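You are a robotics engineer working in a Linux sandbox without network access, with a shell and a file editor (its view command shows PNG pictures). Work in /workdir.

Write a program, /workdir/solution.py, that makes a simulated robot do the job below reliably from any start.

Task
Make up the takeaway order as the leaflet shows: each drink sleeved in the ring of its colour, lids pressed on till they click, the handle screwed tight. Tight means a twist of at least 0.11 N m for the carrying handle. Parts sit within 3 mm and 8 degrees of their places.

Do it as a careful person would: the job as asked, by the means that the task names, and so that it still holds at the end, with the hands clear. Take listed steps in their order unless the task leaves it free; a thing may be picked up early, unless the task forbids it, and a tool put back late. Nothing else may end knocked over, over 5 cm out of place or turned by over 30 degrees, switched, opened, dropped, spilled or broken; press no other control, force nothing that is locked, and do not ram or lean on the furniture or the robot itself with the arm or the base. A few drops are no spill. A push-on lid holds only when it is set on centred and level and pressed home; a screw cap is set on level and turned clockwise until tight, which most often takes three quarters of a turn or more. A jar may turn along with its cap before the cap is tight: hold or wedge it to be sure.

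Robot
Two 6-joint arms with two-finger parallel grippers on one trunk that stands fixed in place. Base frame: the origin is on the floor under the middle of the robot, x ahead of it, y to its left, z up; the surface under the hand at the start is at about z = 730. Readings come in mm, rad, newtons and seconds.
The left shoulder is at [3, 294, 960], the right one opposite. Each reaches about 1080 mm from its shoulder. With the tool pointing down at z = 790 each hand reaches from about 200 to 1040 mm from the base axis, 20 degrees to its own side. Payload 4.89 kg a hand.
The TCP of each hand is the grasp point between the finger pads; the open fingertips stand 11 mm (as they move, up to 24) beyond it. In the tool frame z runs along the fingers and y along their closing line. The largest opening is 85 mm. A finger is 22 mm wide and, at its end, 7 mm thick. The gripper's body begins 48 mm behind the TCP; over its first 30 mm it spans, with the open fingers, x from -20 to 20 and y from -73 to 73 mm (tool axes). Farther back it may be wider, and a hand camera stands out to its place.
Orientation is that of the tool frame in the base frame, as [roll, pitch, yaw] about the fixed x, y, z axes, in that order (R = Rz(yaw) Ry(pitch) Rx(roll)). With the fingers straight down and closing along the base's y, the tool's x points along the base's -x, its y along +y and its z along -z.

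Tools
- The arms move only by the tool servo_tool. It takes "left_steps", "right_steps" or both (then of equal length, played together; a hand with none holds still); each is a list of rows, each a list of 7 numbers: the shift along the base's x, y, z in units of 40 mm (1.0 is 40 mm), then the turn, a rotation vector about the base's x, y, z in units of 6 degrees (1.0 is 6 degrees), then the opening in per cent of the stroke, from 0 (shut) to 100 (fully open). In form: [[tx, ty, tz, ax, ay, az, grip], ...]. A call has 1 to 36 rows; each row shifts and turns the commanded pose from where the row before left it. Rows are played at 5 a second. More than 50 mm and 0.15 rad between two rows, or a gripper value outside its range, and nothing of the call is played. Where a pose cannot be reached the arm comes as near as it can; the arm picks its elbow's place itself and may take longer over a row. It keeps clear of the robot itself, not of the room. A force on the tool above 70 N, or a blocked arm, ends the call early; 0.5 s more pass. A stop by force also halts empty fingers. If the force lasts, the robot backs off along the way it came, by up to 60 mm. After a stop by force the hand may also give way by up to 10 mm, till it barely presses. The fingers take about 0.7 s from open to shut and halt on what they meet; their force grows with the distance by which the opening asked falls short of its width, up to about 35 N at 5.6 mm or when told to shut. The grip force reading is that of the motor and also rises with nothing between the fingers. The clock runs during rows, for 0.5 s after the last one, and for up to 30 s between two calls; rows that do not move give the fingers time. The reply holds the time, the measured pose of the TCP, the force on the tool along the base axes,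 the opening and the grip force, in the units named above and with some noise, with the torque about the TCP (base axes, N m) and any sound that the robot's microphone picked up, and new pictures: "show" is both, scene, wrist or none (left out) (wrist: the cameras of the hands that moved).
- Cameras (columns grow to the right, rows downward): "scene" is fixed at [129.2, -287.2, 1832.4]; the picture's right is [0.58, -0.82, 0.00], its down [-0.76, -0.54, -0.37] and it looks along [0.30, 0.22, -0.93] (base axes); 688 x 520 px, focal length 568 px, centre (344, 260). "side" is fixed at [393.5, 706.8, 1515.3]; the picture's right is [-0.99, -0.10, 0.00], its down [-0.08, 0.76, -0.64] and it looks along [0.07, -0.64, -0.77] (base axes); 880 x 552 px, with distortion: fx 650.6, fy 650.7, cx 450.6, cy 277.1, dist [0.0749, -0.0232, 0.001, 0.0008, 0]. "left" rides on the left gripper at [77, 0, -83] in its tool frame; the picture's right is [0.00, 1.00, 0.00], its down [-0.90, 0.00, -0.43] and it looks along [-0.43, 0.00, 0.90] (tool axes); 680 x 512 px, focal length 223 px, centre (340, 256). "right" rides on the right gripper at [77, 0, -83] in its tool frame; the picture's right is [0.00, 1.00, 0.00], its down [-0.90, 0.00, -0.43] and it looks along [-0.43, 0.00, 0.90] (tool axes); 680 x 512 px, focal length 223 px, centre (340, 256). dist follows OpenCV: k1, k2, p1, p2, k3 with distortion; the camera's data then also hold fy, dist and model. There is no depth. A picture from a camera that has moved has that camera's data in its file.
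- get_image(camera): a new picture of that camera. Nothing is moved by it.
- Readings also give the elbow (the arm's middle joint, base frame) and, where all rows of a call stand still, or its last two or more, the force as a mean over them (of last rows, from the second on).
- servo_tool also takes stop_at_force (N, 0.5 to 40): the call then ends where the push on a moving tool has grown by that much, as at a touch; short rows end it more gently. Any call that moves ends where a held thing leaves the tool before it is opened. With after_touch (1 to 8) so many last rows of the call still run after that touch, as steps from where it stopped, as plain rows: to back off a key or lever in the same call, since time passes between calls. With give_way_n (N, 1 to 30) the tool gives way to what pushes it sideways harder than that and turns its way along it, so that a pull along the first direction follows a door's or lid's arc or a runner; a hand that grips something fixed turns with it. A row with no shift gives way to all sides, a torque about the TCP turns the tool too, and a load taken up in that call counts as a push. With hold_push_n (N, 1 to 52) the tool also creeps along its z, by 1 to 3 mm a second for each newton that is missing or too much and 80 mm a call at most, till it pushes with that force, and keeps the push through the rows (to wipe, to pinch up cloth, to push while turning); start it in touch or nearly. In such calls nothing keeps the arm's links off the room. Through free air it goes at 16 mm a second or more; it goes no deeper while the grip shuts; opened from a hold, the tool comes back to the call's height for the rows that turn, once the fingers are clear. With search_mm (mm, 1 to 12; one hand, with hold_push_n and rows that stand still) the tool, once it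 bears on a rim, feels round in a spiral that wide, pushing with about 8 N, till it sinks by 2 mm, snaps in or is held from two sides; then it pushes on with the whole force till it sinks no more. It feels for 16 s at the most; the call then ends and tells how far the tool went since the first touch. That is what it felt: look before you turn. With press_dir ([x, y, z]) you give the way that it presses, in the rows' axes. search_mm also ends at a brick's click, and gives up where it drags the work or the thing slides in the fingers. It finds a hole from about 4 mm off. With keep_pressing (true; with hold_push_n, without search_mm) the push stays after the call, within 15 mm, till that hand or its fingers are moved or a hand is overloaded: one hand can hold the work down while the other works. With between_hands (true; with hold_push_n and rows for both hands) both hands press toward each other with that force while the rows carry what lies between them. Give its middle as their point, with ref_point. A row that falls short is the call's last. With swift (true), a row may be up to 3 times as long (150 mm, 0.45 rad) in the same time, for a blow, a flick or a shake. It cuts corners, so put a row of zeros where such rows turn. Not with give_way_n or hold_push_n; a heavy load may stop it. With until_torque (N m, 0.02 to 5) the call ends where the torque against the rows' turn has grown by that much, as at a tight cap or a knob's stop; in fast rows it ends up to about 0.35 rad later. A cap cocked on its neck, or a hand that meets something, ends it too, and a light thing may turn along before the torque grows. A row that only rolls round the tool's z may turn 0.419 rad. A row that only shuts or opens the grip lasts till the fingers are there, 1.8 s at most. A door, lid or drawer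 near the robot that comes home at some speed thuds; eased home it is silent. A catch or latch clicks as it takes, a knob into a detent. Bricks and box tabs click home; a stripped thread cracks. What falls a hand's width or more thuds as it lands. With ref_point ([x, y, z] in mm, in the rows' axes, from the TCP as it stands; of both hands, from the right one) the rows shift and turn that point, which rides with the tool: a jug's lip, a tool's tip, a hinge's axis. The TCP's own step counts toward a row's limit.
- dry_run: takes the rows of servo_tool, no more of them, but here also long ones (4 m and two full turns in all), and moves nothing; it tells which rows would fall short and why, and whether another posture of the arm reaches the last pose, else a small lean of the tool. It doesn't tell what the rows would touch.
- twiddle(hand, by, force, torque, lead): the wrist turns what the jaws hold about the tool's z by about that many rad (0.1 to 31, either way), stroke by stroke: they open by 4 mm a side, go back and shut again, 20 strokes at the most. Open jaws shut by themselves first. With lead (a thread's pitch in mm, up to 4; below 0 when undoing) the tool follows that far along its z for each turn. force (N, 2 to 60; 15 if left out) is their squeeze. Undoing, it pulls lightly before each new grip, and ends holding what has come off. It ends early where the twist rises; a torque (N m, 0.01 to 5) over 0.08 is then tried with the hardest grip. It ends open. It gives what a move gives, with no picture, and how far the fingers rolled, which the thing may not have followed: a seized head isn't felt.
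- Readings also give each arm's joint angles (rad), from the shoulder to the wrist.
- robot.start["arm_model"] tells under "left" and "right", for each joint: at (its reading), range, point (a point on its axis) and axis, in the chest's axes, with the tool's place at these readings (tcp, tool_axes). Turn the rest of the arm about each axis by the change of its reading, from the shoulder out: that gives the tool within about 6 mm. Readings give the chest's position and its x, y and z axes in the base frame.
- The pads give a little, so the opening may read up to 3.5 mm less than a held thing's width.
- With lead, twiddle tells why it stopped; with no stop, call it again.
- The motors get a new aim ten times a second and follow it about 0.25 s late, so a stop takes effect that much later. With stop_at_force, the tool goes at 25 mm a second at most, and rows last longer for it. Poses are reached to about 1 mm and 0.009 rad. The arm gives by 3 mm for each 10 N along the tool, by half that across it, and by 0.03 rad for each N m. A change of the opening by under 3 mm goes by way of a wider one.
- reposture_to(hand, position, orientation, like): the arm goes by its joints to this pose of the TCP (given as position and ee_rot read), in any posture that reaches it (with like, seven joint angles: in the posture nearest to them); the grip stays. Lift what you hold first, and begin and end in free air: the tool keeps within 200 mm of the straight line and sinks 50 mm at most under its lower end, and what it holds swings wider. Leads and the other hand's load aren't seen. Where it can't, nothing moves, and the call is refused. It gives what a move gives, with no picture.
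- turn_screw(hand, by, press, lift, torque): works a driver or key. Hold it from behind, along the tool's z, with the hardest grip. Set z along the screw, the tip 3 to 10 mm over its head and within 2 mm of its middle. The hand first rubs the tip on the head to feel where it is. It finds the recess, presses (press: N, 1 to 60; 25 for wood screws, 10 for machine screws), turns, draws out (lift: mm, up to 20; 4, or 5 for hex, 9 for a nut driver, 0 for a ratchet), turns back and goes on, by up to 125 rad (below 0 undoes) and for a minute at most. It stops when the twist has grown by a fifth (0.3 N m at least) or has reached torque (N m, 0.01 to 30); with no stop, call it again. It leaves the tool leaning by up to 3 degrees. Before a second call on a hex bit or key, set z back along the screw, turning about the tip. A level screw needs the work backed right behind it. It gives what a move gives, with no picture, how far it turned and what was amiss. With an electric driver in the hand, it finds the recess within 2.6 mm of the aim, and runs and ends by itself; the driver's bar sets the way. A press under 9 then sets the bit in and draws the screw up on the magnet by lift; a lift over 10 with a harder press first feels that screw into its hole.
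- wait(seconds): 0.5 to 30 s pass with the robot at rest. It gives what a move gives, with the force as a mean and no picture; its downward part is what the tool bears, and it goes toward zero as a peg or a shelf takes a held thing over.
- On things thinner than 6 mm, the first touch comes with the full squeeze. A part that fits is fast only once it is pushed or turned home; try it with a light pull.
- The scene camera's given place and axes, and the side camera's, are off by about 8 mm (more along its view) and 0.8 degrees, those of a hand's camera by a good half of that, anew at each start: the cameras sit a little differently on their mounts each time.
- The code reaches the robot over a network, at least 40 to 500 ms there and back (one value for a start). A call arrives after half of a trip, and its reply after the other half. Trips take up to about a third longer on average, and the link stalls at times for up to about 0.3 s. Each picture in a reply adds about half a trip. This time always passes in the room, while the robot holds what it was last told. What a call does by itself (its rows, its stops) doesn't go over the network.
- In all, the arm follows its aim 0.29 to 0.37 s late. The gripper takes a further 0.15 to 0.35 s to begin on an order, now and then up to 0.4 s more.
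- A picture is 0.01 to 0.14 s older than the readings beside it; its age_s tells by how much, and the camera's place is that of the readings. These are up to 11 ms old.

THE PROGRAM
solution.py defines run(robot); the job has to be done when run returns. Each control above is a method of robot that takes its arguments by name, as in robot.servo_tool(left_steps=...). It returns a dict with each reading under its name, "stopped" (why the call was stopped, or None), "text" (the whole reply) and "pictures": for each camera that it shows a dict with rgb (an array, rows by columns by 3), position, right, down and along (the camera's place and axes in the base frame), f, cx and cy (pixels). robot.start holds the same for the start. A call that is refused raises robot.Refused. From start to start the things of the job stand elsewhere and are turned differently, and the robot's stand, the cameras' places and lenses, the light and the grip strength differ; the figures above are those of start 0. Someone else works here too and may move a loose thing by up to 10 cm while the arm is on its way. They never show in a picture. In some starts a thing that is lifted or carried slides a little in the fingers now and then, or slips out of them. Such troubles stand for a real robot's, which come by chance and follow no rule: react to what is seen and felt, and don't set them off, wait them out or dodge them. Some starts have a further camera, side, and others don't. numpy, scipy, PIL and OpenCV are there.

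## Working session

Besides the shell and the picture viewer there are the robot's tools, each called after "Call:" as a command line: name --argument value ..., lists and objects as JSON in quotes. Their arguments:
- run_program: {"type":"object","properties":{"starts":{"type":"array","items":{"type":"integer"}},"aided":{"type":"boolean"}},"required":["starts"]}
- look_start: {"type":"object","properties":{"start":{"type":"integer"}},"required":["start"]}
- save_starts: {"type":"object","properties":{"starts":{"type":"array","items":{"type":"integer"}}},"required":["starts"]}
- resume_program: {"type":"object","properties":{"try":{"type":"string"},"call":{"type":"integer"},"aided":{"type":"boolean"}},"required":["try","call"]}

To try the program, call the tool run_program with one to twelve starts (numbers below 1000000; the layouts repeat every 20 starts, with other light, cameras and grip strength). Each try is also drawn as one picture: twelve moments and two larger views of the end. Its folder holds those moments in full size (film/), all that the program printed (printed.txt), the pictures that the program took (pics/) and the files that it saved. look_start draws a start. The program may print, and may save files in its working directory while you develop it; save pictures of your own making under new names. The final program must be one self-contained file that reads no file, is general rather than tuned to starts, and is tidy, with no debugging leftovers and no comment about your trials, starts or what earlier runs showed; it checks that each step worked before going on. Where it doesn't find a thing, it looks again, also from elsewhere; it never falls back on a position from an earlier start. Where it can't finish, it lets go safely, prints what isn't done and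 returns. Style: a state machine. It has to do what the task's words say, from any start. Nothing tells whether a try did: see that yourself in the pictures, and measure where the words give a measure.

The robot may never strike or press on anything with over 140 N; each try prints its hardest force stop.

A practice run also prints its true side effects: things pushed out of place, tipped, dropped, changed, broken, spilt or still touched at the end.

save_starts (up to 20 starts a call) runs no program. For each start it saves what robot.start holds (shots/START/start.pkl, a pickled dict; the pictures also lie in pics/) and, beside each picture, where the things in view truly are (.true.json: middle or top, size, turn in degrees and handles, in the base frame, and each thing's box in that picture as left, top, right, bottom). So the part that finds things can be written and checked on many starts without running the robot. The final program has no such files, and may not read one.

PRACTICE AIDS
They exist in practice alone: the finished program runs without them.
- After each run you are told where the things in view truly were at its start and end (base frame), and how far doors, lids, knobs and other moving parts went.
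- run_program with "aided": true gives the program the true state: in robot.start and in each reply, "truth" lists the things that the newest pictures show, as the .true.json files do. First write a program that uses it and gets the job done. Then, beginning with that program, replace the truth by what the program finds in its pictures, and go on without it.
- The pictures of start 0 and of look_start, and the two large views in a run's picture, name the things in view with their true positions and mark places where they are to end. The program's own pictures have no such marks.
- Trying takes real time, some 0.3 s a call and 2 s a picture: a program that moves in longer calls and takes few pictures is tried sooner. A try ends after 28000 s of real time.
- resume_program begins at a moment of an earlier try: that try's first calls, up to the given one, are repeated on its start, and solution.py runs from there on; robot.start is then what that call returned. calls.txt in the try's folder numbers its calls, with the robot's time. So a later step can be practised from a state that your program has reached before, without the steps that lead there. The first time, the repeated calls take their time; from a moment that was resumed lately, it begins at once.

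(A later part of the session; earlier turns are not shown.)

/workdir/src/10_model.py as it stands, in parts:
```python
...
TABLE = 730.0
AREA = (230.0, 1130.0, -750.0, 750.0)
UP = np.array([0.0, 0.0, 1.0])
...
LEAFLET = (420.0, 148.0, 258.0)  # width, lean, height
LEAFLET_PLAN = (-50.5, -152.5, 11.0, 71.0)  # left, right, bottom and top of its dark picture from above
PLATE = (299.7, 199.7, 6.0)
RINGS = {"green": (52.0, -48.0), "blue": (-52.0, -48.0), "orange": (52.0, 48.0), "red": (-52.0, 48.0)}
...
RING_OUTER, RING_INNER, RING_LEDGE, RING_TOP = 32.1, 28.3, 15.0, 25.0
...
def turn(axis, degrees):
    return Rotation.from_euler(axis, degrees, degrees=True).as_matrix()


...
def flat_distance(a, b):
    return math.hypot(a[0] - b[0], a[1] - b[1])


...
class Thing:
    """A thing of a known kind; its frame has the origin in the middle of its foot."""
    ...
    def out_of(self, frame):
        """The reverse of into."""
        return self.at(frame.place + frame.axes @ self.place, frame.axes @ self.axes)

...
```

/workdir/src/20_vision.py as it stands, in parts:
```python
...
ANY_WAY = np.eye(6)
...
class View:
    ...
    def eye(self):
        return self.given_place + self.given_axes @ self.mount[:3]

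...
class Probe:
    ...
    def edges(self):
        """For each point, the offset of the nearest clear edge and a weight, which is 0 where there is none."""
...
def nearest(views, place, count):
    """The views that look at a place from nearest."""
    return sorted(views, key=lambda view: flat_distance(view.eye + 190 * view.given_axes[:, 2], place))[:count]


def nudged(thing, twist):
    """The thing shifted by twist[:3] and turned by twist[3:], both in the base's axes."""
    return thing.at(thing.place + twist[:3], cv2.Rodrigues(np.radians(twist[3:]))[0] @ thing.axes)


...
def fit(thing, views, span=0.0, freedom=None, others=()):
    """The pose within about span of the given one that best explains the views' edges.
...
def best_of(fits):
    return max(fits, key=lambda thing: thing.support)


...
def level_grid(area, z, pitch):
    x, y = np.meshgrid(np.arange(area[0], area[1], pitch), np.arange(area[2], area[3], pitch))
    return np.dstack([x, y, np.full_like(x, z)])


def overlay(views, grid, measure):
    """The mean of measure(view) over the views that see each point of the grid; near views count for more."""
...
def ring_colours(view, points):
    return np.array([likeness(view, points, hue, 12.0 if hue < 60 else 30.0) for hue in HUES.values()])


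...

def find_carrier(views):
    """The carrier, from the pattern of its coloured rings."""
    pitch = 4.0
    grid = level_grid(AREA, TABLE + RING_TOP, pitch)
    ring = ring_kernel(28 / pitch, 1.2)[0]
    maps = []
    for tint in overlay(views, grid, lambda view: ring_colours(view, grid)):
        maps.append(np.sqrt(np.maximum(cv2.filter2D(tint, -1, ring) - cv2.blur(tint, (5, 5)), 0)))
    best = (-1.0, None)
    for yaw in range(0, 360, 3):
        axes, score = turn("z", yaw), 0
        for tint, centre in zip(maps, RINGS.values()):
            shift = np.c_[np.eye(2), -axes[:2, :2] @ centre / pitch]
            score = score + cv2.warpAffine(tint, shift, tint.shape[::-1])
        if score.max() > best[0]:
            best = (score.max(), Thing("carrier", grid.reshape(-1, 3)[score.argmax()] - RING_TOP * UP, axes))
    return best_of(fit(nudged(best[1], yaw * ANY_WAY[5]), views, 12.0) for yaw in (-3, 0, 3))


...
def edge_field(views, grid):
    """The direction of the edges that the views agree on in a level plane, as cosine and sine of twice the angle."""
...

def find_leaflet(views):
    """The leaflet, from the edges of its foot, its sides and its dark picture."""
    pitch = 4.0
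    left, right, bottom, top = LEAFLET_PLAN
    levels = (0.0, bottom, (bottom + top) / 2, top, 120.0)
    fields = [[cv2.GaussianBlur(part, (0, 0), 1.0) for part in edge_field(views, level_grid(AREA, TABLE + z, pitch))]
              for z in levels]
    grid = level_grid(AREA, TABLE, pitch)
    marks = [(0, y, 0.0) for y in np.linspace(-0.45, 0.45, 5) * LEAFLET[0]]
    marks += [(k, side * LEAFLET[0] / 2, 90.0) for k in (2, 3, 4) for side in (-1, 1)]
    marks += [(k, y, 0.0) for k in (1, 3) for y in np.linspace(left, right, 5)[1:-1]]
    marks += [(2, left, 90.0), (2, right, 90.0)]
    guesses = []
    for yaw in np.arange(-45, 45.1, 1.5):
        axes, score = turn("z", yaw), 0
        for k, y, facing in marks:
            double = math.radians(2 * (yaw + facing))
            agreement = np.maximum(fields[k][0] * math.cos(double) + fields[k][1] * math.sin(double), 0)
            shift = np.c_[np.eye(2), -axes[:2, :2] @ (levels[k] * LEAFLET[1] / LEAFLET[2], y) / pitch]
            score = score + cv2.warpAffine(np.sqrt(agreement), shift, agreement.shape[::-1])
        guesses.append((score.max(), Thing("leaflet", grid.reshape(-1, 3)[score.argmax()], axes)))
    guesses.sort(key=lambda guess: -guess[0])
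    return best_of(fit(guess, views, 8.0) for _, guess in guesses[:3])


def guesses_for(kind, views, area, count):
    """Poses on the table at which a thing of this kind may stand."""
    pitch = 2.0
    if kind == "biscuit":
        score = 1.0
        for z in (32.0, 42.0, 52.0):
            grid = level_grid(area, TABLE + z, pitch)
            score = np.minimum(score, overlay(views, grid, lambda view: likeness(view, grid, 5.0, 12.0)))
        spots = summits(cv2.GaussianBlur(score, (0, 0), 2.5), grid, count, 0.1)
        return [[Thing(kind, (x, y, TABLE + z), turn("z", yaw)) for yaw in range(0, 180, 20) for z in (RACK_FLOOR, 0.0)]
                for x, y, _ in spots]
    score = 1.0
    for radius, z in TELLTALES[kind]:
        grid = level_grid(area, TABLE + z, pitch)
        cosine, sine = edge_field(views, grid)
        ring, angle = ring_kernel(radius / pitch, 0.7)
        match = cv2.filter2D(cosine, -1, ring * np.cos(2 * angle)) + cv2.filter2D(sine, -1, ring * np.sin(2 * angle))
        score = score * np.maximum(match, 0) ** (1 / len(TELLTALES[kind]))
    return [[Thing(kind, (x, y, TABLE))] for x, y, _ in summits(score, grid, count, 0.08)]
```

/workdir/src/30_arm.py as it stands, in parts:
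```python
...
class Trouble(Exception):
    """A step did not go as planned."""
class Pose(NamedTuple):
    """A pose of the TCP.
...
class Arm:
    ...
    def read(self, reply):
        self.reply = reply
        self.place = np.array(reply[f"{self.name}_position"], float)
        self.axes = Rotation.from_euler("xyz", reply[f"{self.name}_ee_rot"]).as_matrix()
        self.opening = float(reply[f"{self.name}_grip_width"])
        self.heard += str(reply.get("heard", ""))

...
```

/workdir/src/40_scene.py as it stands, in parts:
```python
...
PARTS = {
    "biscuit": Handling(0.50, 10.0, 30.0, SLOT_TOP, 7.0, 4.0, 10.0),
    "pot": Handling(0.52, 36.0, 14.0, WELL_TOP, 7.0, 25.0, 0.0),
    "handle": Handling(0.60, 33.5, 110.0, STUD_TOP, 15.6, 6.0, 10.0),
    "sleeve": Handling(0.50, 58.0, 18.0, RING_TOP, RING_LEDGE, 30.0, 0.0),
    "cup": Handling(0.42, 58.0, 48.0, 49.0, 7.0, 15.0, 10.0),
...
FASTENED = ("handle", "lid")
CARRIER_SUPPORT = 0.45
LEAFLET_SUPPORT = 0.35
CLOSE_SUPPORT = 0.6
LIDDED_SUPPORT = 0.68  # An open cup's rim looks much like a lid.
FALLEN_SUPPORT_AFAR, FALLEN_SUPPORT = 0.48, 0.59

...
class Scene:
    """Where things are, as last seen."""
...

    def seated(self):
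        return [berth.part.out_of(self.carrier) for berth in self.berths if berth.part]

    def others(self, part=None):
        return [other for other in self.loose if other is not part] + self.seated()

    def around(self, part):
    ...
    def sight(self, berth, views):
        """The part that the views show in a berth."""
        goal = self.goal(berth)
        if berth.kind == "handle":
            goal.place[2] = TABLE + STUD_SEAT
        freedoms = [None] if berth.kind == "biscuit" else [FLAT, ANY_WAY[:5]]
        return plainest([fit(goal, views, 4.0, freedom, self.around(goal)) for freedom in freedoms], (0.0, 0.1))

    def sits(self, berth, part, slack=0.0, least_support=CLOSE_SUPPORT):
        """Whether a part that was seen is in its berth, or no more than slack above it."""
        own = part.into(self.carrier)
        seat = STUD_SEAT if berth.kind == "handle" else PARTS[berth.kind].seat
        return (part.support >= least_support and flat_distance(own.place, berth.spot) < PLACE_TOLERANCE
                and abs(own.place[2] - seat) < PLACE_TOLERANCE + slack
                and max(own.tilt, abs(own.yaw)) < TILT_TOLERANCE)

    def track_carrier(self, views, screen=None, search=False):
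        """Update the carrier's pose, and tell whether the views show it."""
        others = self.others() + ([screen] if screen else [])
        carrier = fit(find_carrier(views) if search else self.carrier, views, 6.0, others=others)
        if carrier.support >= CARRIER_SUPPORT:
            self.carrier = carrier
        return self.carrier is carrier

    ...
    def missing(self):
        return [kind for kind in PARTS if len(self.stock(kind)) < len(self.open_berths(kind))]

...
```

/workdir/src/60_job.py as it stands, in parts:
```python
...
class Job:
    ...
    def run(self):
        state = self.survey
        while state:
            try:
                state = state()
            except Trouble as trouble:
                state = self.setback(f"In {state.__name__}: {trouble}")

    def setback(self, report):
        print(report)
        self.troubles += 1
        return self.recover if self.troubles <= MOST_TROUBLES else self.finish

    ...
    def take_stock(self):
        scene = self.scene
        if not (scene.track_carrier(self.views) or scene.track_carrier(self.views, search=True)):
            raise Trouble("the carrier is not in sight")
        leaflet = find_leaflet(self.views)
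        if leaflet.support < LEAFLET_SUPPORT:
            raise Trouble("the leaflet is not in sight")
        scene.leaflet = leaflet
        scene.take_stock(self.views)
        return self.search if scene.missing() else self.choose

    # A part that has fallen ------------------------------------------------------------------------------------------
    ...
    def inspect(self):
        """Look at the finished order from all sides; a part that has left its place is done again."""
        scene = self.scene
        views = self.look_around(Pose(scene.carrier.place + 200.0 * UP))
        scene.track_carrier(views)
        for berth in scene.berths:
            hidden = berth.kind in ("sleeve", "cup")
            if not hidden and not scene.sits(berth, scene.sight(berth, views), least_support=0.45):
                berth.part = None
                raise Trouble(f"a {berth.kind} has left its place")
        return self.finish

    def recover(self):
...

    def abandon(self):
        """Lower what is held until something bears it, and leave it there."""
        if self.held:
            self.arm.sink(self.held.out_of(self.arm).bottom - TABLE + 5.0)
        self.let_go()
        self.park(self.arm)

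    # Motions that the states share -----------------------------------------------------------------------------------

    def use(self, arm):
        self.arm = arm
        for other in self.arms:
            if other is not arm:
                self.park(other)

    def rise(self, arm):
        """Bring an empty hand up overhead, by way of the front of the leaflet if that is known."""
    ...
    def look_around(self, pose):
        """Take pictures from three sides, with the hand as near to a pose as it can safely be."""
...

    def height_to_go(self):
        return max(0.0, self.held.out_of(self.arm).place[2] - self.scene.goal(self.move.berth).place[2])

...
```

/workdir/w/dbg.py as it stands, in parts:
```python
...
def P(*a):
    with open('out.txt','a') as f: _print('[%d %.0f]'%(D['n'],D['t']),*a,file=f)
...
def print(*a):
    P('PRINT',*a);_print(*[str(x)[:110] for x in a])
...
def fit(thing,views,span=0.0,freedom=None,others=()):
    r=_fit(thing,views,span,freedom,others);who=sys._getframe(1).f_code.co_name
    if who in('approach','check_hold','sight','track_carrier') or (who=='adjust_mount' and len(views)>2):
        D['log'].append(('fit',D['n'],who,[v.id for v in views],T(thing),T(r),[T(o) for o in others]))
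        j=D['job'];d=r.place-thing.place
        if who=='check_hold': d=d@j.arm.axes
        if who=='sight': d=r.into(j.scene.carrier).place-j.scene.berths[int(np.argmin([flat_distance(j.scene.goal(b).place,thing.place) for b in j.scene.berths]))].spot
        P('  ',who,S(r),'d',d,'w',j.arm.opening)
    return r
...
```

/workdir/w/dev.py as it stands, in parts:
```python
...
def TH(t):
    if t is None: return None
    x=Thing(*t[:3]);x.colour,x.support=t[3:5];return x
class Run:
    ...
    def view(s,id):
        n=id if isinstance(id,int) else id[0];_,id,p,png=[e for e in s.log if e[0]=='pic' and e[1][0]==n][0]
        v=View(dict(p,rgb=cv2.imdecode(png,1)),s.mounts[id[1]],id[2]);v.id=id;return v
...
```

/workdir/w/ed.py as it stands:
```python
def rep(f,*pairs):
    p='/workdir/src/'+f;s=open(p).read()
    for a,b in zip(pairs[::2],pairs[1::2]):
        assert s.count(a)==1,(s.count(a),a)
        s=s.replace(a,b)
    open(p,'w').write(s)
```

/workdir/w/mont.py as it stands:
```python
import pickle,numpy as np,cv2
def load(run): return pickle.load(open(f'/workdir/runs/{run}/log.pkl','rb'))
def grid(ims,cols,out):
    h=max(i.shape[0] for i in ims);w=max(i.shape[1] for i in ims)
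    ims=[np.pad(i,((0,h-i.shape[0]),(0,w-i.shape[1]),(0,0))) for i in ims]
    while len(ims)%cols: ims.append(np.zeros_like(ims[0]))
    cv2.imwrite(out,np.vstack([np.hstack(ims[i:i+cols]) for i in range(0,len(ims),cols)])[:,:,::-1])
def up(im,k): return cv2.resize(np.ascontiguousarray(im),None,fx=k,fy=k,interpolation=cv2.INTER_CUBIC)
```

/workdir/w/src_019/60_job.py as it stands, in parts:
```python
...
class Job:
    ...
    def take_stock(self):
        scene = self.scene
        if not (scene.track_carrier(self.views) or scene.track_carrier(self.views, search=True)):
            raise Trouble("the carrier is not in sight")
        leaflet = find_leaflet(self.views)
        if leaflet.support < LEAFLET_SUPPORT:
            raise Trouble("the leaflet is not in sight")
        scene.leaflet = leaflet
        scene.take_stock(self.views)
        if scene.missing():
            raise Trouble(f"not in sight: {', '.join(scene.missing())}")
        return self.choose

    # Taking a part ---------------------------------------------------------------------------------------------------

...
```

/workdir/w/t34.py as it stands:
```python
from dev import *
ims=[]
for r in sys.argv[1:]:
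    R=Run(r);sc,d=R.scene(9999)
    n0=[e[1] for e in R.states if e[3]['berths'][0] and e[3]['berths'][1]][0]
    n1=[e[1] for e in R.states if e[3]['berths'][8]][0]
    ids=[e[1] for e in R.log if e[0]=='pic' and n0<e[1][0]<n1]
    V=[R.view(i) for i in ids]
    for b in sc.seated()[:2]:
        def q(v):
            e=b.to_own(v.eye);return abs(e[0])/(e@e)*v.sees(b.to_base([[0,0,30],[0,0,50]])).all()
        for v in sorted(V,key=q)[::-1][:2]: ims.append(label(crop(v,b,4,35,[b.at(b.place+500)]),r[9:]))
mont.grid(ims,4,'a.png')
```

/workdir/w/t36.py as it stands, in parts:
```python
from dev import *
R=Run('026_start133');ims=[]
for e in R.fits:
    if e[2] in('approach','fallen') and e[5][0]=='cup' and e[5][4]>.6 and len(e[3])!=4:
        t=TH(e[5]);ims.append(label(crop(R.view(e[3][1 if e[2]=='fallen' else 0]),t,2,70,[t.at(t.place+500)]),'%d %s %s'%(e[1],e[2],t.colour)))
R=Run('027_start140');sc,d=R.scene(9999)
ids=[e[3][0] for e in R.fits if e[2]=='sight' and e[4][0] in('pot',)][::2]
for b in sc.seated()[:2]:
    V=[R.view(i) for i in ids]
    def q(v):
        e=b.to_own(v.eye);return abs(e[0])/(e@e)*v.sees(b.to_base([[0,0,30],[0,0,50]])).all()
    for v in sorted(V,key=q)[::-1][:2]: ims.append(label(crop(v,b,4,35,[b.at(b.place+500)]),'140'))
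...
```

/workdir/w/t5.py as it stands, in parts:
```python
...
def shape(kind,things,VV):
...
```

View /workdir/w/a.png

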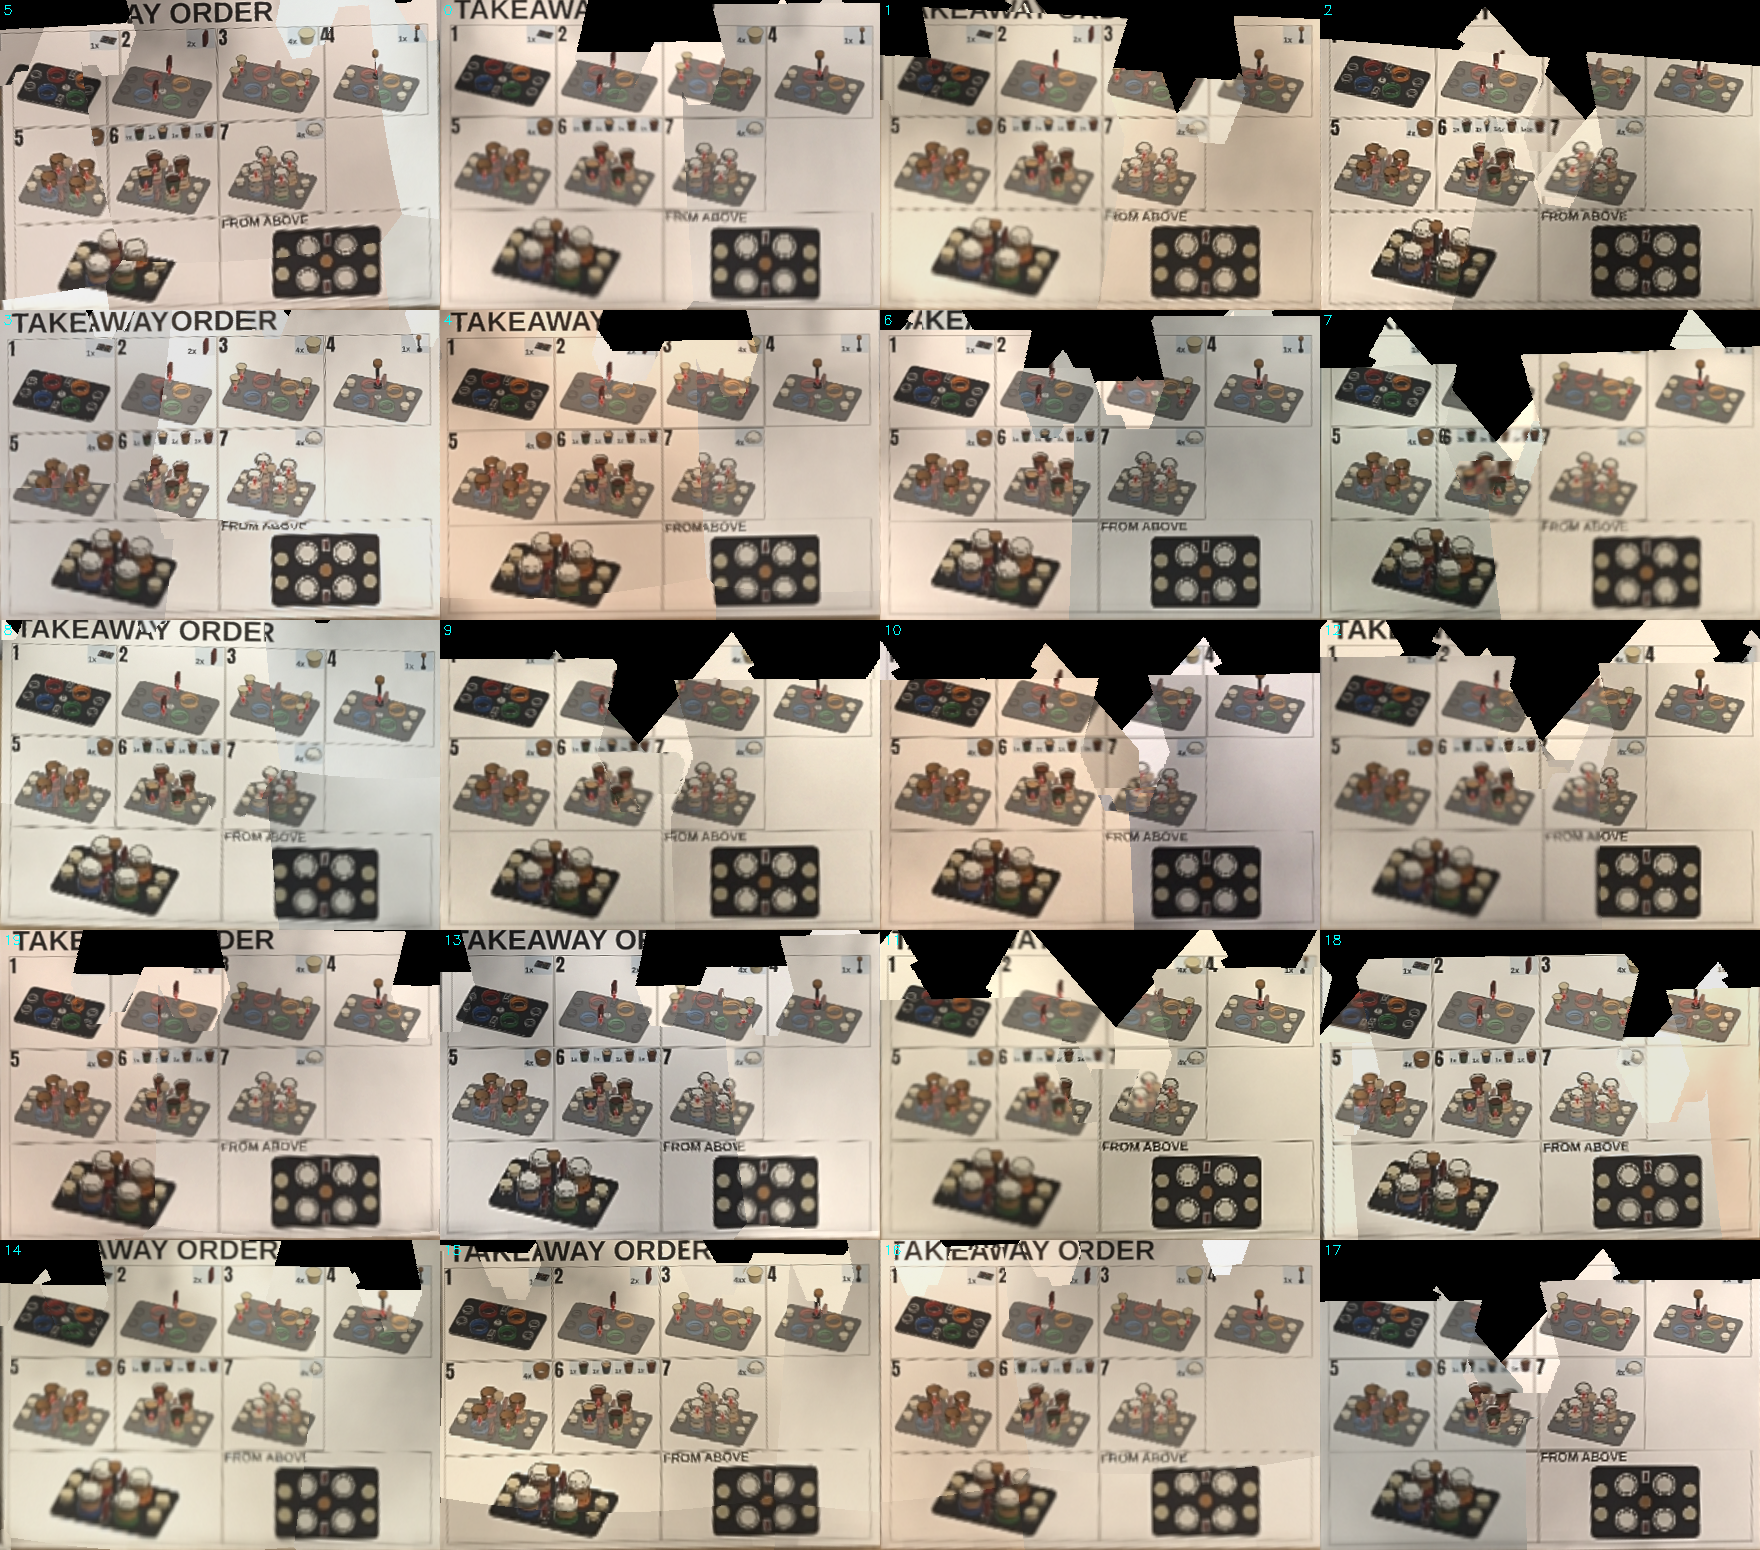

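```bash
cd /workdir/w; cat > t38.py <<'EOF'
import os;os.environ['OMP_NUM_THREADS']=os.environ['OPENBLAS_NUM_THREADS']='1'
from dev import *
cv2.setNumThreads(1)
def one(r):
    out=[]
    try: R=Run(r.split('/')[-1])
    except Exception: return out
    done=set()
    for i,e in enumerate(R.states[:-1]):
        if e[2]!='take_stock': continue
        d=R.states[i+1][3];key=sum(b is not None for b in d['berths'])
        if key in done and '133' not in r: continue
        done.add(key)
        sc=Scene();sc.carrier=TH(d['carrier']);sc.leaflet=TH(d['leaflet']);sc.loose=[TH(t) for t in d['loose']]
        for b,t in zip(sc.berths,d['berths']): b.part=TH(t)
        try: V=nearest([R.view(i) for i in e[3]['views']],sc.carrier.place,6)
        except Exception: continue
        for k,b in enumerate(sc.berths):
            covered=any(o.part and np.array_equal(o.spot,b.spot) for o in sc.berths[k+1:])
            unborne=any(o.part is None and np.array_equal(o.spot,b.spot) for o in sc.berths[:k])
            if covered or unborne: continue
            p=sc.sight(b,V);out.append((b.kind,b.part is not None,p.support,sc.sits(b,p,least_support=0),r[-12:],e[1],b.name))
    return out
import multiprocessing as mp
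with mp.Pool(2) as P: O=sum(P.map(one,sorted(glob.glob('/workdir/runs/02[267]_*')+glob.glob('/workdir/runs/019_*')),1),[])
pickle.dump(O,open('t38.pkl','wb'))
for k in PARTS:
    for s in(True,False):
        A=[o for o in O if o[:2]==(k,s)];x=np.array([o[2]*o[3] for o in A])
        print(k,s,len(A),np.percentile(x,[0,2,10,50,90,98,100]))
        if s: print('    ',[(round(o[2],2),)+o[3:] for o in sorted(A,key=lambda o:o[2]*o[3])[:(12 if k=='sleeve' else 3)]])
EOF
python3 t38.py
```

```text
biscuit True 168 [0.   0.67 0.73 0.81 0.87 0.88 0.9 ]
     [(0.65, False, '/019_start96', 89, 'biscuit in slot 2'), (0.64, True, '/019_start82', 304, 'biscuit in slot 2'), (0.67, True, '026_start124', 433, 'biscuit in slot 2')]
biscuit False 78 [0.   0.   0.   0.   0.31 0.34 0.39]
pot True 263 [0.   0.24 0.79 0.9  0.96 0.98 0.99]
     [(0.19, False, '026_start133', 672, 'cream pot in well 2'), (0.26, False, '026_start133', 732, 'cream pot in well 2'), (0.21, False, '026_start133', 752, 'cream pot in well 2')]
pot False 229 [0.   0.   0.   0.3  0.39 0.42 0.44]
handle True 49 [0.7  0.71 0.73 0.79 0.85 0.87 0.87]
     [(0.7, True, '022_start103', 747, 'handle screwed tight'), (0.71, True, '026_start124', 1048, 'handle screwed tight'), (0.71, True, '022_start103', 960, 'handle screwed tight')]
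handle False 74 [0.   0.   0.23 0.27 0.31 0.33 0.34]
sleeve True 84 [0.   0.   0.09 0.91 0.96 0.97 0.97]
     [(0.33, False, '026_start133', 652, 'sleeve at the orange ring'), (0.37, False, '026_start133', 672, 'sleeve at the orange ring'), (0.37, False, '026_start133', 699, 'sleeve at the orange ring'), (0.4, False, '026_start133', 752, 'sleeve at the orange ring'), (0.35, False, '026_start133', 779, 'sleeve at the orange ring'), (0.32, False, '026_start133', 812, 'sleeve at the orange ring'), (0.37, False, '026_start133', 839, 'sleeve at the orange ring'), (0.46, False, '026_start133', 884, 'sleeve at the orange ring'), (0.4, False, '026_start133', 978, 'sleeve at the orange ring'), (0.29, True, '026_start133', 732, 'sleeve at the orange ring'), (0.49, True, '026_start133', 930, 'sleeve at the orange ring'), (0.77, True, '026_start124', 789, 'sleeve at the red ring')]
sleeve False 335 [0.   0.   0.   0.   0.37 0.4  0.43]
cup True 55 [0.45 0.5  0.64 0.76 0.86 0.88 0.88]
     [(0.45, True, '026_start124', 1048, 'cup at the red ring'), (0.5, True, '022_start103', 960, 'cup at the green ring'), (0.6, True, '026_start124', 789, 'cup at the orange ring')]
cup False 84 [0.   0.   0.   0.47 0.51 0.52 0.55]
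lid True 18 [0.73 0.73 0.74 0.78 0.84 0.85 0.85]
     [(0.73, True, '026_start124', 1048, 'lid at the orange ring'), (0.73, True, '026_start124', 1048, 'lid at the green ring'), (0.74, True, '022_start112', 699, 'lid at the orange ring')]
lid False 55 [0.   0.   0.   0.55 0.59 0.69 0.72]
```

```bash
cd /workdir/w && cat > p.py <<'EOF'
from ed import rep
rep('40_scene.py','''CLOSE_SUPPORT = 0.6
''','''CLOSE_SUPPORT = 0.6
STILL_SEATED_SUPPORT = 0.45
''')
rep('60_job.py','''        return self.search if scene.missing() else self.choose
''','''        if scene.missing():
            return self.search
        self.check_berths(nearest(self.views, scene.carrier.place, 6))
        return self.choose
''','''        """Look at the finished order from all sides; a part that has left its place is done again."""
        scene = self.scene
        views = self.look_around(Pose(scene.carrier.place + 200.0 * UP))
        scene.track_carrier(views)
        for berth in scene.berths:
            hidden = berth.kind in ("sleeve", "cup")
            if not hidden and not scene.sits(berth, scene.sight(berth, views), least_support=0.45):
                berth.part = None
                raise Trouble(f"a {berth.kind} has left its place")
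        return self.finish
''','''        """Look at the finished order from all sides."""
        views = self.look_around(Pose(self.scene.carrier.place + 200.0 * UP))
        if not self.scene.track_carrier(views):
            raise Trouble("the carrier is not where it was")
        self.check_berths(views)
        return self.finish
''','''    def height_to_go(self):
''','''    def check_berths(self, views):
        """See that the parts in sight still sit; one that doesn't is done again.  Open cups show too faintly."""
        scene = self.scene
        topmost = {tuple(berth.spot): berth for berth in scene.berths if berth.part}
        for berth in (berth for berth in topmost.values() if berth.kind != "cup"):
            if not scene.sits(berth, scene.sight(berth, views), least_support=STILL_SEATED_SUPPORT):
                berth.part = None
                raise Trouble(f"a {berth.kind} has left its place")

    def height_to_go(self):
''','''            except Trouble as trouble:
                state = self.setback(''','''            except (Trouble, ValueError, cv2.error) as trouble:
                state = self.setback(''',
'''    # Motions that the states share -----------------------------------------------------------------------------------
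''','''    # Motions and checks that the states share ------------------------------------------------------------------------
''')
EOF
python3 p.py; sh mk.sh; awk 'length>120{print FILENAME":"FNR": "length}' ../src/*.py; for d in ../runs/027_*; do tac $d/out.txt | awk '/inspect done/{f=1;next} f&&/track_carrier/{for(i=1;i<=NF;i++) if($i=="sup") printf "carrier %s ",$(i+1); exit} f&&/sight/{for(i=1;i<=NF;i++) if($i=="sup" && $(i+1)<0.7) printf "%s %s ",$4,$(i+1)}'; echo; done
```

```text
carrier 0.93 
biscuit 0.66 carrier 0.92 
carrier 0.87 
carrier 0.92 
carrier 0.90 
carrier 0.95 
carrier 0.91 
carrier 0.93 
carrier 0.91 
carrier 0.94 
carrier 0.87 
carrier 0.94 
```

```bash
cd /workdir/w; cat > t39.py <<'EOF'
import os;os.environ['OMP_NUM_THREADS']=os.environ['OPENBLAS_NUM_THREADS']='1'
from dev import *
cv2.setNumThreads(1)
def one(r):
    out=[]
    try: R=Run(r.split('/')[-1])
    except Exception: return out
    done=set()
    for i,e in enumerate(R.states[:-1]):
        if e[2]!='take_stock': continue
        d=R.states[i+1][3];key=sum(b is not None for b in d['berths'])
        if key in done or key<7: continue
        done.add(key)
        sc=Scene();c=sc.carrier=TH(d['carrier']);sc.leaflet=TH(d['leaflet']);sc.loose=[TH(t) for t in d['loose']]
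        for b,t in zip(sc.berths,d['berths']): b.part=TH(t)
        V=[R.view(i) for i in e[3]['views']]
        rng=np.random.default_rng(e[1]);a=rng.uniform(0,7);m=rng.uniform(15,100)
        sc.carrier=nudged(c,np.array([m*math.cos(a),m*math.sin(a),0,0,0,rng.uniform(-10,10)]))
        ok=sc.track_carrier(V) or 2*sc.track_carrier(V,search=True)
        out.append('%s:%d n%d %s d%.0f %.2f'%(r[-3:],e[1],key,ok,flat_distance(c.place,sc.carrier.place),sc.carrier.support))
    return out
import multiprocessing as mp
with mp.Pool(2) as P: O=sum(P.map(one,sorted(glob.glob('/workdir/runs/02[267]_*')+glob.glob('/workdir/runs/019_*')),1),[])
print(' | '.join(sorted(O,key=lambda s:int(s.split()[1][1:]))))
EOF
python3 t39.py
```

```text
112:395 n7 2 d0 0.89 | 124:533 n7 2 d0 0.87 | 126:896 n7 2 d0 0.92 | 145:252 n7 2 d0 0.91 | t86:255 n8 2 d0 0.77 | 103:580 n8 2 d0 0.85 | 110:646 n8 2 d0 0.80 | 124:577 n8 2 d0 0.85 | 133:571 n8 2 d0 0.86 | 119:740 n9 2 d0 0.76 | 126:964 n9 2 d0 0.73 | t82:304 n10 2 d0 0.68 | 103:747 n10 2 d0 0.73 | 110:708 n10 2 d0 0.66 | 112:476 n10 2 d0 0.69 | 119:803 n11 2 d0 0.56 | 133:652 n11 2 d0 0.75 | 143:324 n11 2 d0 0.64 | 128:934 n12 2 d0 0.60 | 133:930 n12 2 d0 0.59 | t94:342 n13 0 d55 0.00 | 147:374 n13 0 d63 0.00 | 103:893 n14 0 d60 0.00 | 112:573 n14 0 d96 0.00 | 124:789 n14 0 d33 0.00 | 128:996 n14 0 d49 0.00 | 133:1048 n14 0 d25 0.00 | 140:677 n14 0 d73 0.00 | t93:432 n15 0 d65 0.00 | 112:623 n15 0 d90 0.00 | 124:835 n15 0 d74 0.00 | 125:413 n15 0 d56 0.00 | 103:960 n16 0 d97 0.00 | 119:929 n16 0 d62 0.00 | 112:699 n17 0 d40 0.00 | 124:996 n17 0 d49 0.00 | 124:1048 n18 2 d0 0.68 | 128:1111 n18 0 d71 0.00 | 133:1163 n18 2 d0 0.60 | 141:496 n18 2 d0 0.60
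```

```bash
cd /workdir/w && cat > p.py <<'EOF'
from ed import rep
s=open('/workdir/src/20_vision.py').read()
old=s[s.index('def find_leaflet'):s.index('def guesses_for')]
new='''def guesses_by_edges(kind, views, marks, yaws):
    """The three poses on the table that best put the marks (x, y, z, facing of the edge) of a thing on edges."""
    pitch = 4.0
    grid = level_grid(AREA, TABLE, pitch)
    fields = {z: ndimage.gaussian_filter(edge_field(views, grid + z * UP), (0.0, 1.0, 1.0))
              for z in {mark[2] for mark in marks}}
    guesses = []
    for yaw in yaws:
        clues = []
        for x, y, z, facing in marks:
            double = math.radians(2 * (yaw + facing))
            agreement = fields[z][0] * math.cos(double) + fields[z][1] * math.sin(double)
            clues.append((np.sqrt(np.maximum(agreement, 0)), (x, y)))
        guesses.append(best_match(kind, yaw, clues, pitch))
    return sorted(guesses, key=lambda guess: -guess.support)[:3]


def plate_guesses(views, last_yaw):
    """Poses of a carrier that has been moved, from the edges of its plate, as parts may hide its rings."""
    x, y, z = np.array(PLATE) / 2
    marks = [(side * x, share * y, z, 0.0) for side in (-1, 1) for share in np.linspace(-0.75, 0.75, 5)]
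    marks += [(share * x, side * y, z, 90.0) for side in (-1, 1) for share in np.linspace(-0.8, 0.8, 7)]
    return guesses_by_edges("carrier", views, marks, last_yaw + np.arange(-60.0, 60.1, 1.5))


def find_leaflet(views):
    """The leaflet, from the edges of its foot, its sides and its dark picture."""
    left, right, bottom, top = LEAFLET_PLAN
    halfway = (bottom + top) / 2
    marks = [(y, 0.0, 0.0) for y in np.linspace(-0.45, 0.45, 5) * LEAFLET[0]]
    marks += [(side * LEAFLET[0] / 2, z, 90.0) for z in (halfway, top, 120.0) for side in (-1, 1)]
    marks += [(y, z, 0.0) for z in (bottom, top) for y in np.linspace(left, right, 5)[1:-1]]
    marks += [(left, halfway, 90.0), (right, halfway, 90.0)]
    marks = [(z * LEAFLET[1] / LEAFLET[2], y, z, facing) for y, z, facing in marks]
    guesses = guesses_by_edges("leaflet", views, marks, np.arange(-45.0, 45.1, 1.5))
    return best_of(fit(guess, views, 8.0) for guess in guesses)


'''
rep('20_vision.py',old,new,
'''def find_carrier(views):
    """The carrier, from the pattern of its coloured rings."""
''','''def best_match(kind, yaw, clues, pitch):
    """The pose with this yaw for which the clues add up highest; each is a map of the area and a spot on the thing."""
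    axes = turn("z", yaw)
    score = sum(cv2.warpAffine(image, np.c_[np.eye(2), -axes[:2, :2] @ spot / pitch], image.shape[::-1])
                for image, spot in clues)
    thing = Thing(kind, level_grid(AREA, TABLE, pitch).reshape(-1, 3)[score.argmax()], axes)
    thing.support = float(score.max())
    return thing


def find_carrier(views):
    """The empty carrier, from the pattern of its coloured rings."""
''','''    maps = []
    for tint in overlay(views, grid, lambda view: ring_colours(view, grid)):
        maps.append(np.sqrt(np.maximum(cv2.filter2D(tint, -1, ring) - cv2.blur(tint, (5, 5)), 0)))
    best = (-1.0, None)
    for yaw in range(0, 360, 3):
        axes, score = turn("z", yaw), 0
        for tint, centre in zip(maps, RINGS.values()):
            shift = np.c_[np.eye(2), -axes[:2, :2] @ centre / pitch]
            score = score + cv2.warpAffine(tint, shift, tint.shape[::-1])
        if score.max() > best[0]:
            best = (score.max(), Thing("carrier", grid.reshape(-1, 3)[score.argmax()] - RING_TOP * UP, axes))
    return best_of(fit(nudged(best[1], yaw * ANY_WAY[5]), views, 12.0) for yaw in (-3, 0, 3))
''','''    tints = overlay(views, grid, lambda view: ring_colours(view, grid))
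    clues = [(np.sqrt(np.maximum(cv2.filter2D(tint, -1, ring) - cv2.blur(tint, (5, 5)), 0)), centre)
             for tint, centre in zip(tints, RINGS.values())]
    rough = best_of(best_match("carrier", yaw, clues, pitch) for yaw in range(0, 360, 3))
    return best_of(fit(nudged(rough, yaw * ANY_WAY[5]), views, 12.0) for yaw in (-3, 0, 3))
''')
rep('40_scene.py','''    def seated(self):
        return [berth.part.out_of(self.carrier) for berth in self.berths if berth.part]

    def others(self, part=None):
        return [other for other in self.loose if other is not part] + self.seated()
''','''    def seated(self, carrier):
        return [berth.part.out_of(carrier) for berth in self.berths if berth.part]

    def others(self, part=None):
        return [other for other in self.loose if other is not part] + self.seated(self.carrier)
''','''    def track_carrier(self, views, screen=None, search=False):
        """Update the carrier's pose, and tell whether the views show it."""
        others = self.others() + ([screen] if screen else [])
        carrier = fit(find_carrier(views) if search else self.carrier, views, 6.0, others=others)
''','''    def track_carrier(self, views, screen=None, search=False):
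        """Update the carrier's pose, and tell whether the views show it."""
        screens = self.loose + ([screen] if screen else [])
        guesses = plate_guesses(views, self.carrier.yaw) if search else []
        carrier = best_of(fit(guess, views, 6.0, others=screens + self.seated(guess))
                          for guess in [self.carrier] + guesses)
''')
rep('60_job.py','''        if not (scene.track_carrier(self.views) or scene.track_carrier(self.views, search=True)):
''','''        if not scene.track_carrier(self.views, search=True):
''')
EOF
python3 p.py; grep -n "seated(" ../src/*.py; sed -i 's/ok=sc.track_carrier(V) or 2\*sc.track_carrier(V,search=True)/t0=time.time();w=fit(sc.carrier,V,6.,others=sc.others()).support;ok=sc.track_carrier(V,search=True);L=find_leaflet(V);ok="%d w%.2f %.0fs L%.0f"%(ok,w,time.time()-t0,flat_distance(L.place,sc.leaflet.place))/; s/ or key<7//' t39.py; python3 t39.py; cat ../runs/02[267]_*/out.txt | awk '/track_carrier/{for(i=1;i<=NF;i++) if($i=="sup") print $(i+1)}' | sort -n | uniq -c | head -30 | tr '\n' ' '
```

```text
../src/40_scene.py:88:    def seated(self, carrier):
../src/40_scene.py:92:        return [other for other in self.loose if other is not part] + self.seated(self.carrier)
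../src/40_scene.py:138:        carrier = best_of(fit(guess, views, 6.0, others=screens + self.seated(guess))
t82:39 n0 1 w0.09 3s L0 d0 0.97 | t84:38 n0 1 w0.12 3s L0 d0 0.97 | t85:37 n0 1 w0.15 3s L0 d0 0.98 | t86:37 n0 1 w0.13 3s L0 d0 0.92 | t87:67 n0 1 w0.24 3s L1 d0 0.96 | t88:38 n0 1 w0.13 3s L0 d0 0.98 | t92:38 n0 1 w0.13 3s L0 d0 0.97 | t93:38 n0 1 w0.13 3s L0 d0 0.98 | t94:37 n0 1 w0.14 4s L2 d0 0.98 | t95:38 n0 1 w0.13 4s L0 d0 0.98 | t96:38 n0 1 w0.12 4s L0 d0 0.97 | t97:39 n0 1 w0.10 4s L0 d0 0.97 | 103:107 n0 1 w0.27 3s L0 d0 0.97 | 110:39 n0 1 w0.09 4s L0 d0 0.95 | 112:38 n0 1 w0.14 4s L0 d0 0.96 | 119:38 n0 1 w0.14 4s L0 d0 0.98 | 124:39 n0 1 w0.08 3s L0 d0 0.92 | 126:37 n0 1 w0.15 3s L0 d0 0.98 | 127:39 n0 1 w0.13 3s L1 d0 0.97 | 128:67 n0 1 w0.26 3s L0 d0 0.99 | 133:38 n0 1 w0.13 3s L0 d0 0.99 | 125:38 n0 1 w0.13 4s L0 d0 0.99 | 140:39 n0 1 w0.10 4s L0 d0 0.96 | 141:38 n0 1 w0.13 4s L0 d0 0.97 | 142:39 n0 1 w0.11 4s L0 d0 0.97 | 143:38 n0 1 w0.12 3s L0 d0 0.98 | 144:38 n0 1 w0.13 4s L0 d0 0.98 | 145:39 n0 1 w0.09 3s L0 d0 0.98 | 146:37 n0 1 w0.15 3s L0 d0 0.97 | 147:38 n0 1 w0.15 3s L0 d0 0.97 | 148:67 n0 1 w0.25 3s L0 d0 0.98 | 149:38 n0 1 w0.15 4s L0 d0 0.97 | 150:37 n0 1 w0.17 4s L0 d0 0.98 | t96:89 n1 1 w0.10 3s L0 d0 0.95 | 110:89 n1 1 w0.10 3s L0 d0 0.93 | 119:166 n1 1 w0.17 4s L0 d0 0.97 | 128:386 n1 1 w0.16 3s L0 d0 0.98 | 140:278 n1 1 w0.15 3s L0 d0 0.93 | 147:77 n1 1 w0.13 3s L0 d0 0.96 | 103:321 n2 1 w0.26 4s L0 d0 0.96 | 112:104 n2 1 w0.11 4s L0 d0 0.97 | 128:479 n2 1 w0.15 3s L0 d0 0.98 | 143:91 n2 1 w0.10 3s L0 d0 0.98 | 150:88 n2 1 w0.16 3s L0 d0 0.96 | t93:121 n3 1 w0.13 3s L0 d0 0.97 | 103:369 n3 1 w0.11 4s L0 d0 0.95 | 110:280 n3 1 w0.12 3s L0 d0 0.93 | 124:203 n3 1 w0.11 3s L0 d0 0.92 | 126:204 n3 1 w0.13 3s L0 d0 0.98 | 133:249 n3 1 w0.09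 3s L0 d0 0.98 | 141:127 n3 1 w0.11 3s L0 d0 0.95 | 149:126 n3 1 w0.25 4s L0 d0 0.97 | t85:137 n4 1 w0.11 3s L0 d0 0.97 | 110:449 n4 1 w0.12 4s L0 d0 0.94 | 119:294 n4 1 w0.18 3s L0 d0 0.96 | 126:349 n4 1 w0.13 3s L0 d0 0.98 | 125:147 n4 1 w0.13 4s L0 d0 0.97 | 150:150 n4 1 w0.32 4s L0 d0 0.96 | 119:390 n5 1 w0.12 3s L0 d0 0.96 | 124:269 n5 1 w0.12 3s L0 d0 0.90 | 126:477 n5 1 w0.13 3s L0 d0 0.98 | 133:312 n5 1 w0.12 3s L0 d0 0.98 | 110:534 n6 1 w0.10 3s L0 d0 0.95 | 112:297 n6 1 w0.13 4s L0 d0 0.96 | 119:480 n6 1 w0.17 3s L0 d0 0.98 | 124:433 n6 1 w0.11 3s L0 d0 0.92 | 126:797 n6 1 w0.12 3s L0 d0 0.97 | 128:618 n6 1 w0.12 3s L0 d0 0.98 | 133:404 n6 1 w0.14 3s L0 d0 0.98 | 112:395 n7 1 w0.12 3s L0 d0 0.94 | 124:533 n7 1 w0.10 3s L0 d0 0.92 | 126:896 n7 1 w0.12 3s L0 d0 0.97 | 145:252 n7 1 w0.11 3s L0 d0 0.97 | t86:255 n8 1 w0.13 3s L0 d0 0.89 | 103:580 n8 1 w0.18 3s L0 d0 0.93 | 110:646 n8 1 w0.10 3s L0 d0 0.92 | 124:577 n8 1 w0.27 3s L0 d0 0.90 | 133:571 n8 1 w0.29 3s L0 d0 0.97 | 119:740 n9 1 w0.11 3s L0 d0 0.95 | 126:964 n9 1 w0.12 3s L0 d0 0.92 | t82:304 n10 1 w0.11 3s L0 d0 0.90 | 103:747 n10 1 w0.19 3s L0 d0 0.92 | 110:708 n10 1 w0.24 3s L0 d0 0.86 | 112:476 n10 1 w0.14 3s L0 d0 0.88 | 119:803 n11 1 w0.12 3s L0 d0 0.85 | 133:652 n11 1 w0.38 3s L0 d0 0.85 | 143:324 n11 1 w0.18 3s L0 d0 0.88 | 128:934 n12 1 w0.11 3s L0 d0 0.90 | 133:930 n12 1 w0.10 3s L0 d0 0.87 | t94:342 n13 1 w0.12 3s L0 d0 0.87 | 147:374 n13 1 w0.16 3s L0 d0 0.85 | 103:893 n14 1 w0.10 3s L0 d0 0.85 | 112:573 n14 1 w0.13 3s L0 d0 0.81 | 124:789 n14 1 w0.13 3s L0 d0 0.82 | 128:996 n14 1 w0.16 3s L0 d0 0.89 | 133:1048 n14 1 w0.17 3s L0 d0 0.87 | 140:677 n14 1 w0.10 3s L0 d0 0.82 | t93:432 n15 1 w0.17 3s L0 d0 0.85 | 112:623 n15 1 w0.17 3s L0 d0 0.80 | 124:835 n15 1 w0.12 3s L0 d0 0.75 | 125:413 n15 1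 w0.10 3s L0 d0 0.88 | 103:960 n16 1 w0.12 3s L0 d0 0.84 | 119:929 n16 1 w0.16 3s L0 d0 0.85 | 112:699 n17 1 w0.13 3s L0 d0 0.79 | 124:996 n17 1 w0.15 3s L0 d0 0.79 | 124:1048 n18 1 w0.14 3s L0 d0 0.82 | 128:1111 n18 1 w0.15 3s L0 d0 0.87 | 133:1163 n18 1 w0.16 3s L0 d0 0.87 | 141:496 n18 1 w0.14 3s L0 d0 0.85
      1 0.72       1 0.74       4 0.77       6 0.78       6 0.79       1 0.80      13 0.81      10 0.82       8 0.83      12 0.84      16 0.85      27 0.86      31 0.87      31 0.88      31 0.89      43 0.90      43 0.91      53 0.92      63 0.93      70 0.94      84 0.95     148 0.96     135 0.97     114 0.98      82 0.99      19 1.00 
```

```bash
cd /workdir/w && cat > p.py <<'EOF'
from ed import rep
rep('40_scene.py','CARRIER_SUPPORT = 0.45','CARRIER_SUPPORT = 0.55')
EOF
python3 p.py; sed -i 's/sc.seated()/sc.seated(sc.carrier)/' t34.py t36.py; sed -i "s/who=sys._getframe(1).f_code.co_name/who=sys._getframe(1).f_code.co_qualname.split('.<')[0].split('.')[-1]/" dbg.py; sh mk.sh; df -h /workdir | tail -1
```

```text
/dev/vda        252G   11G   71G  14% /
```

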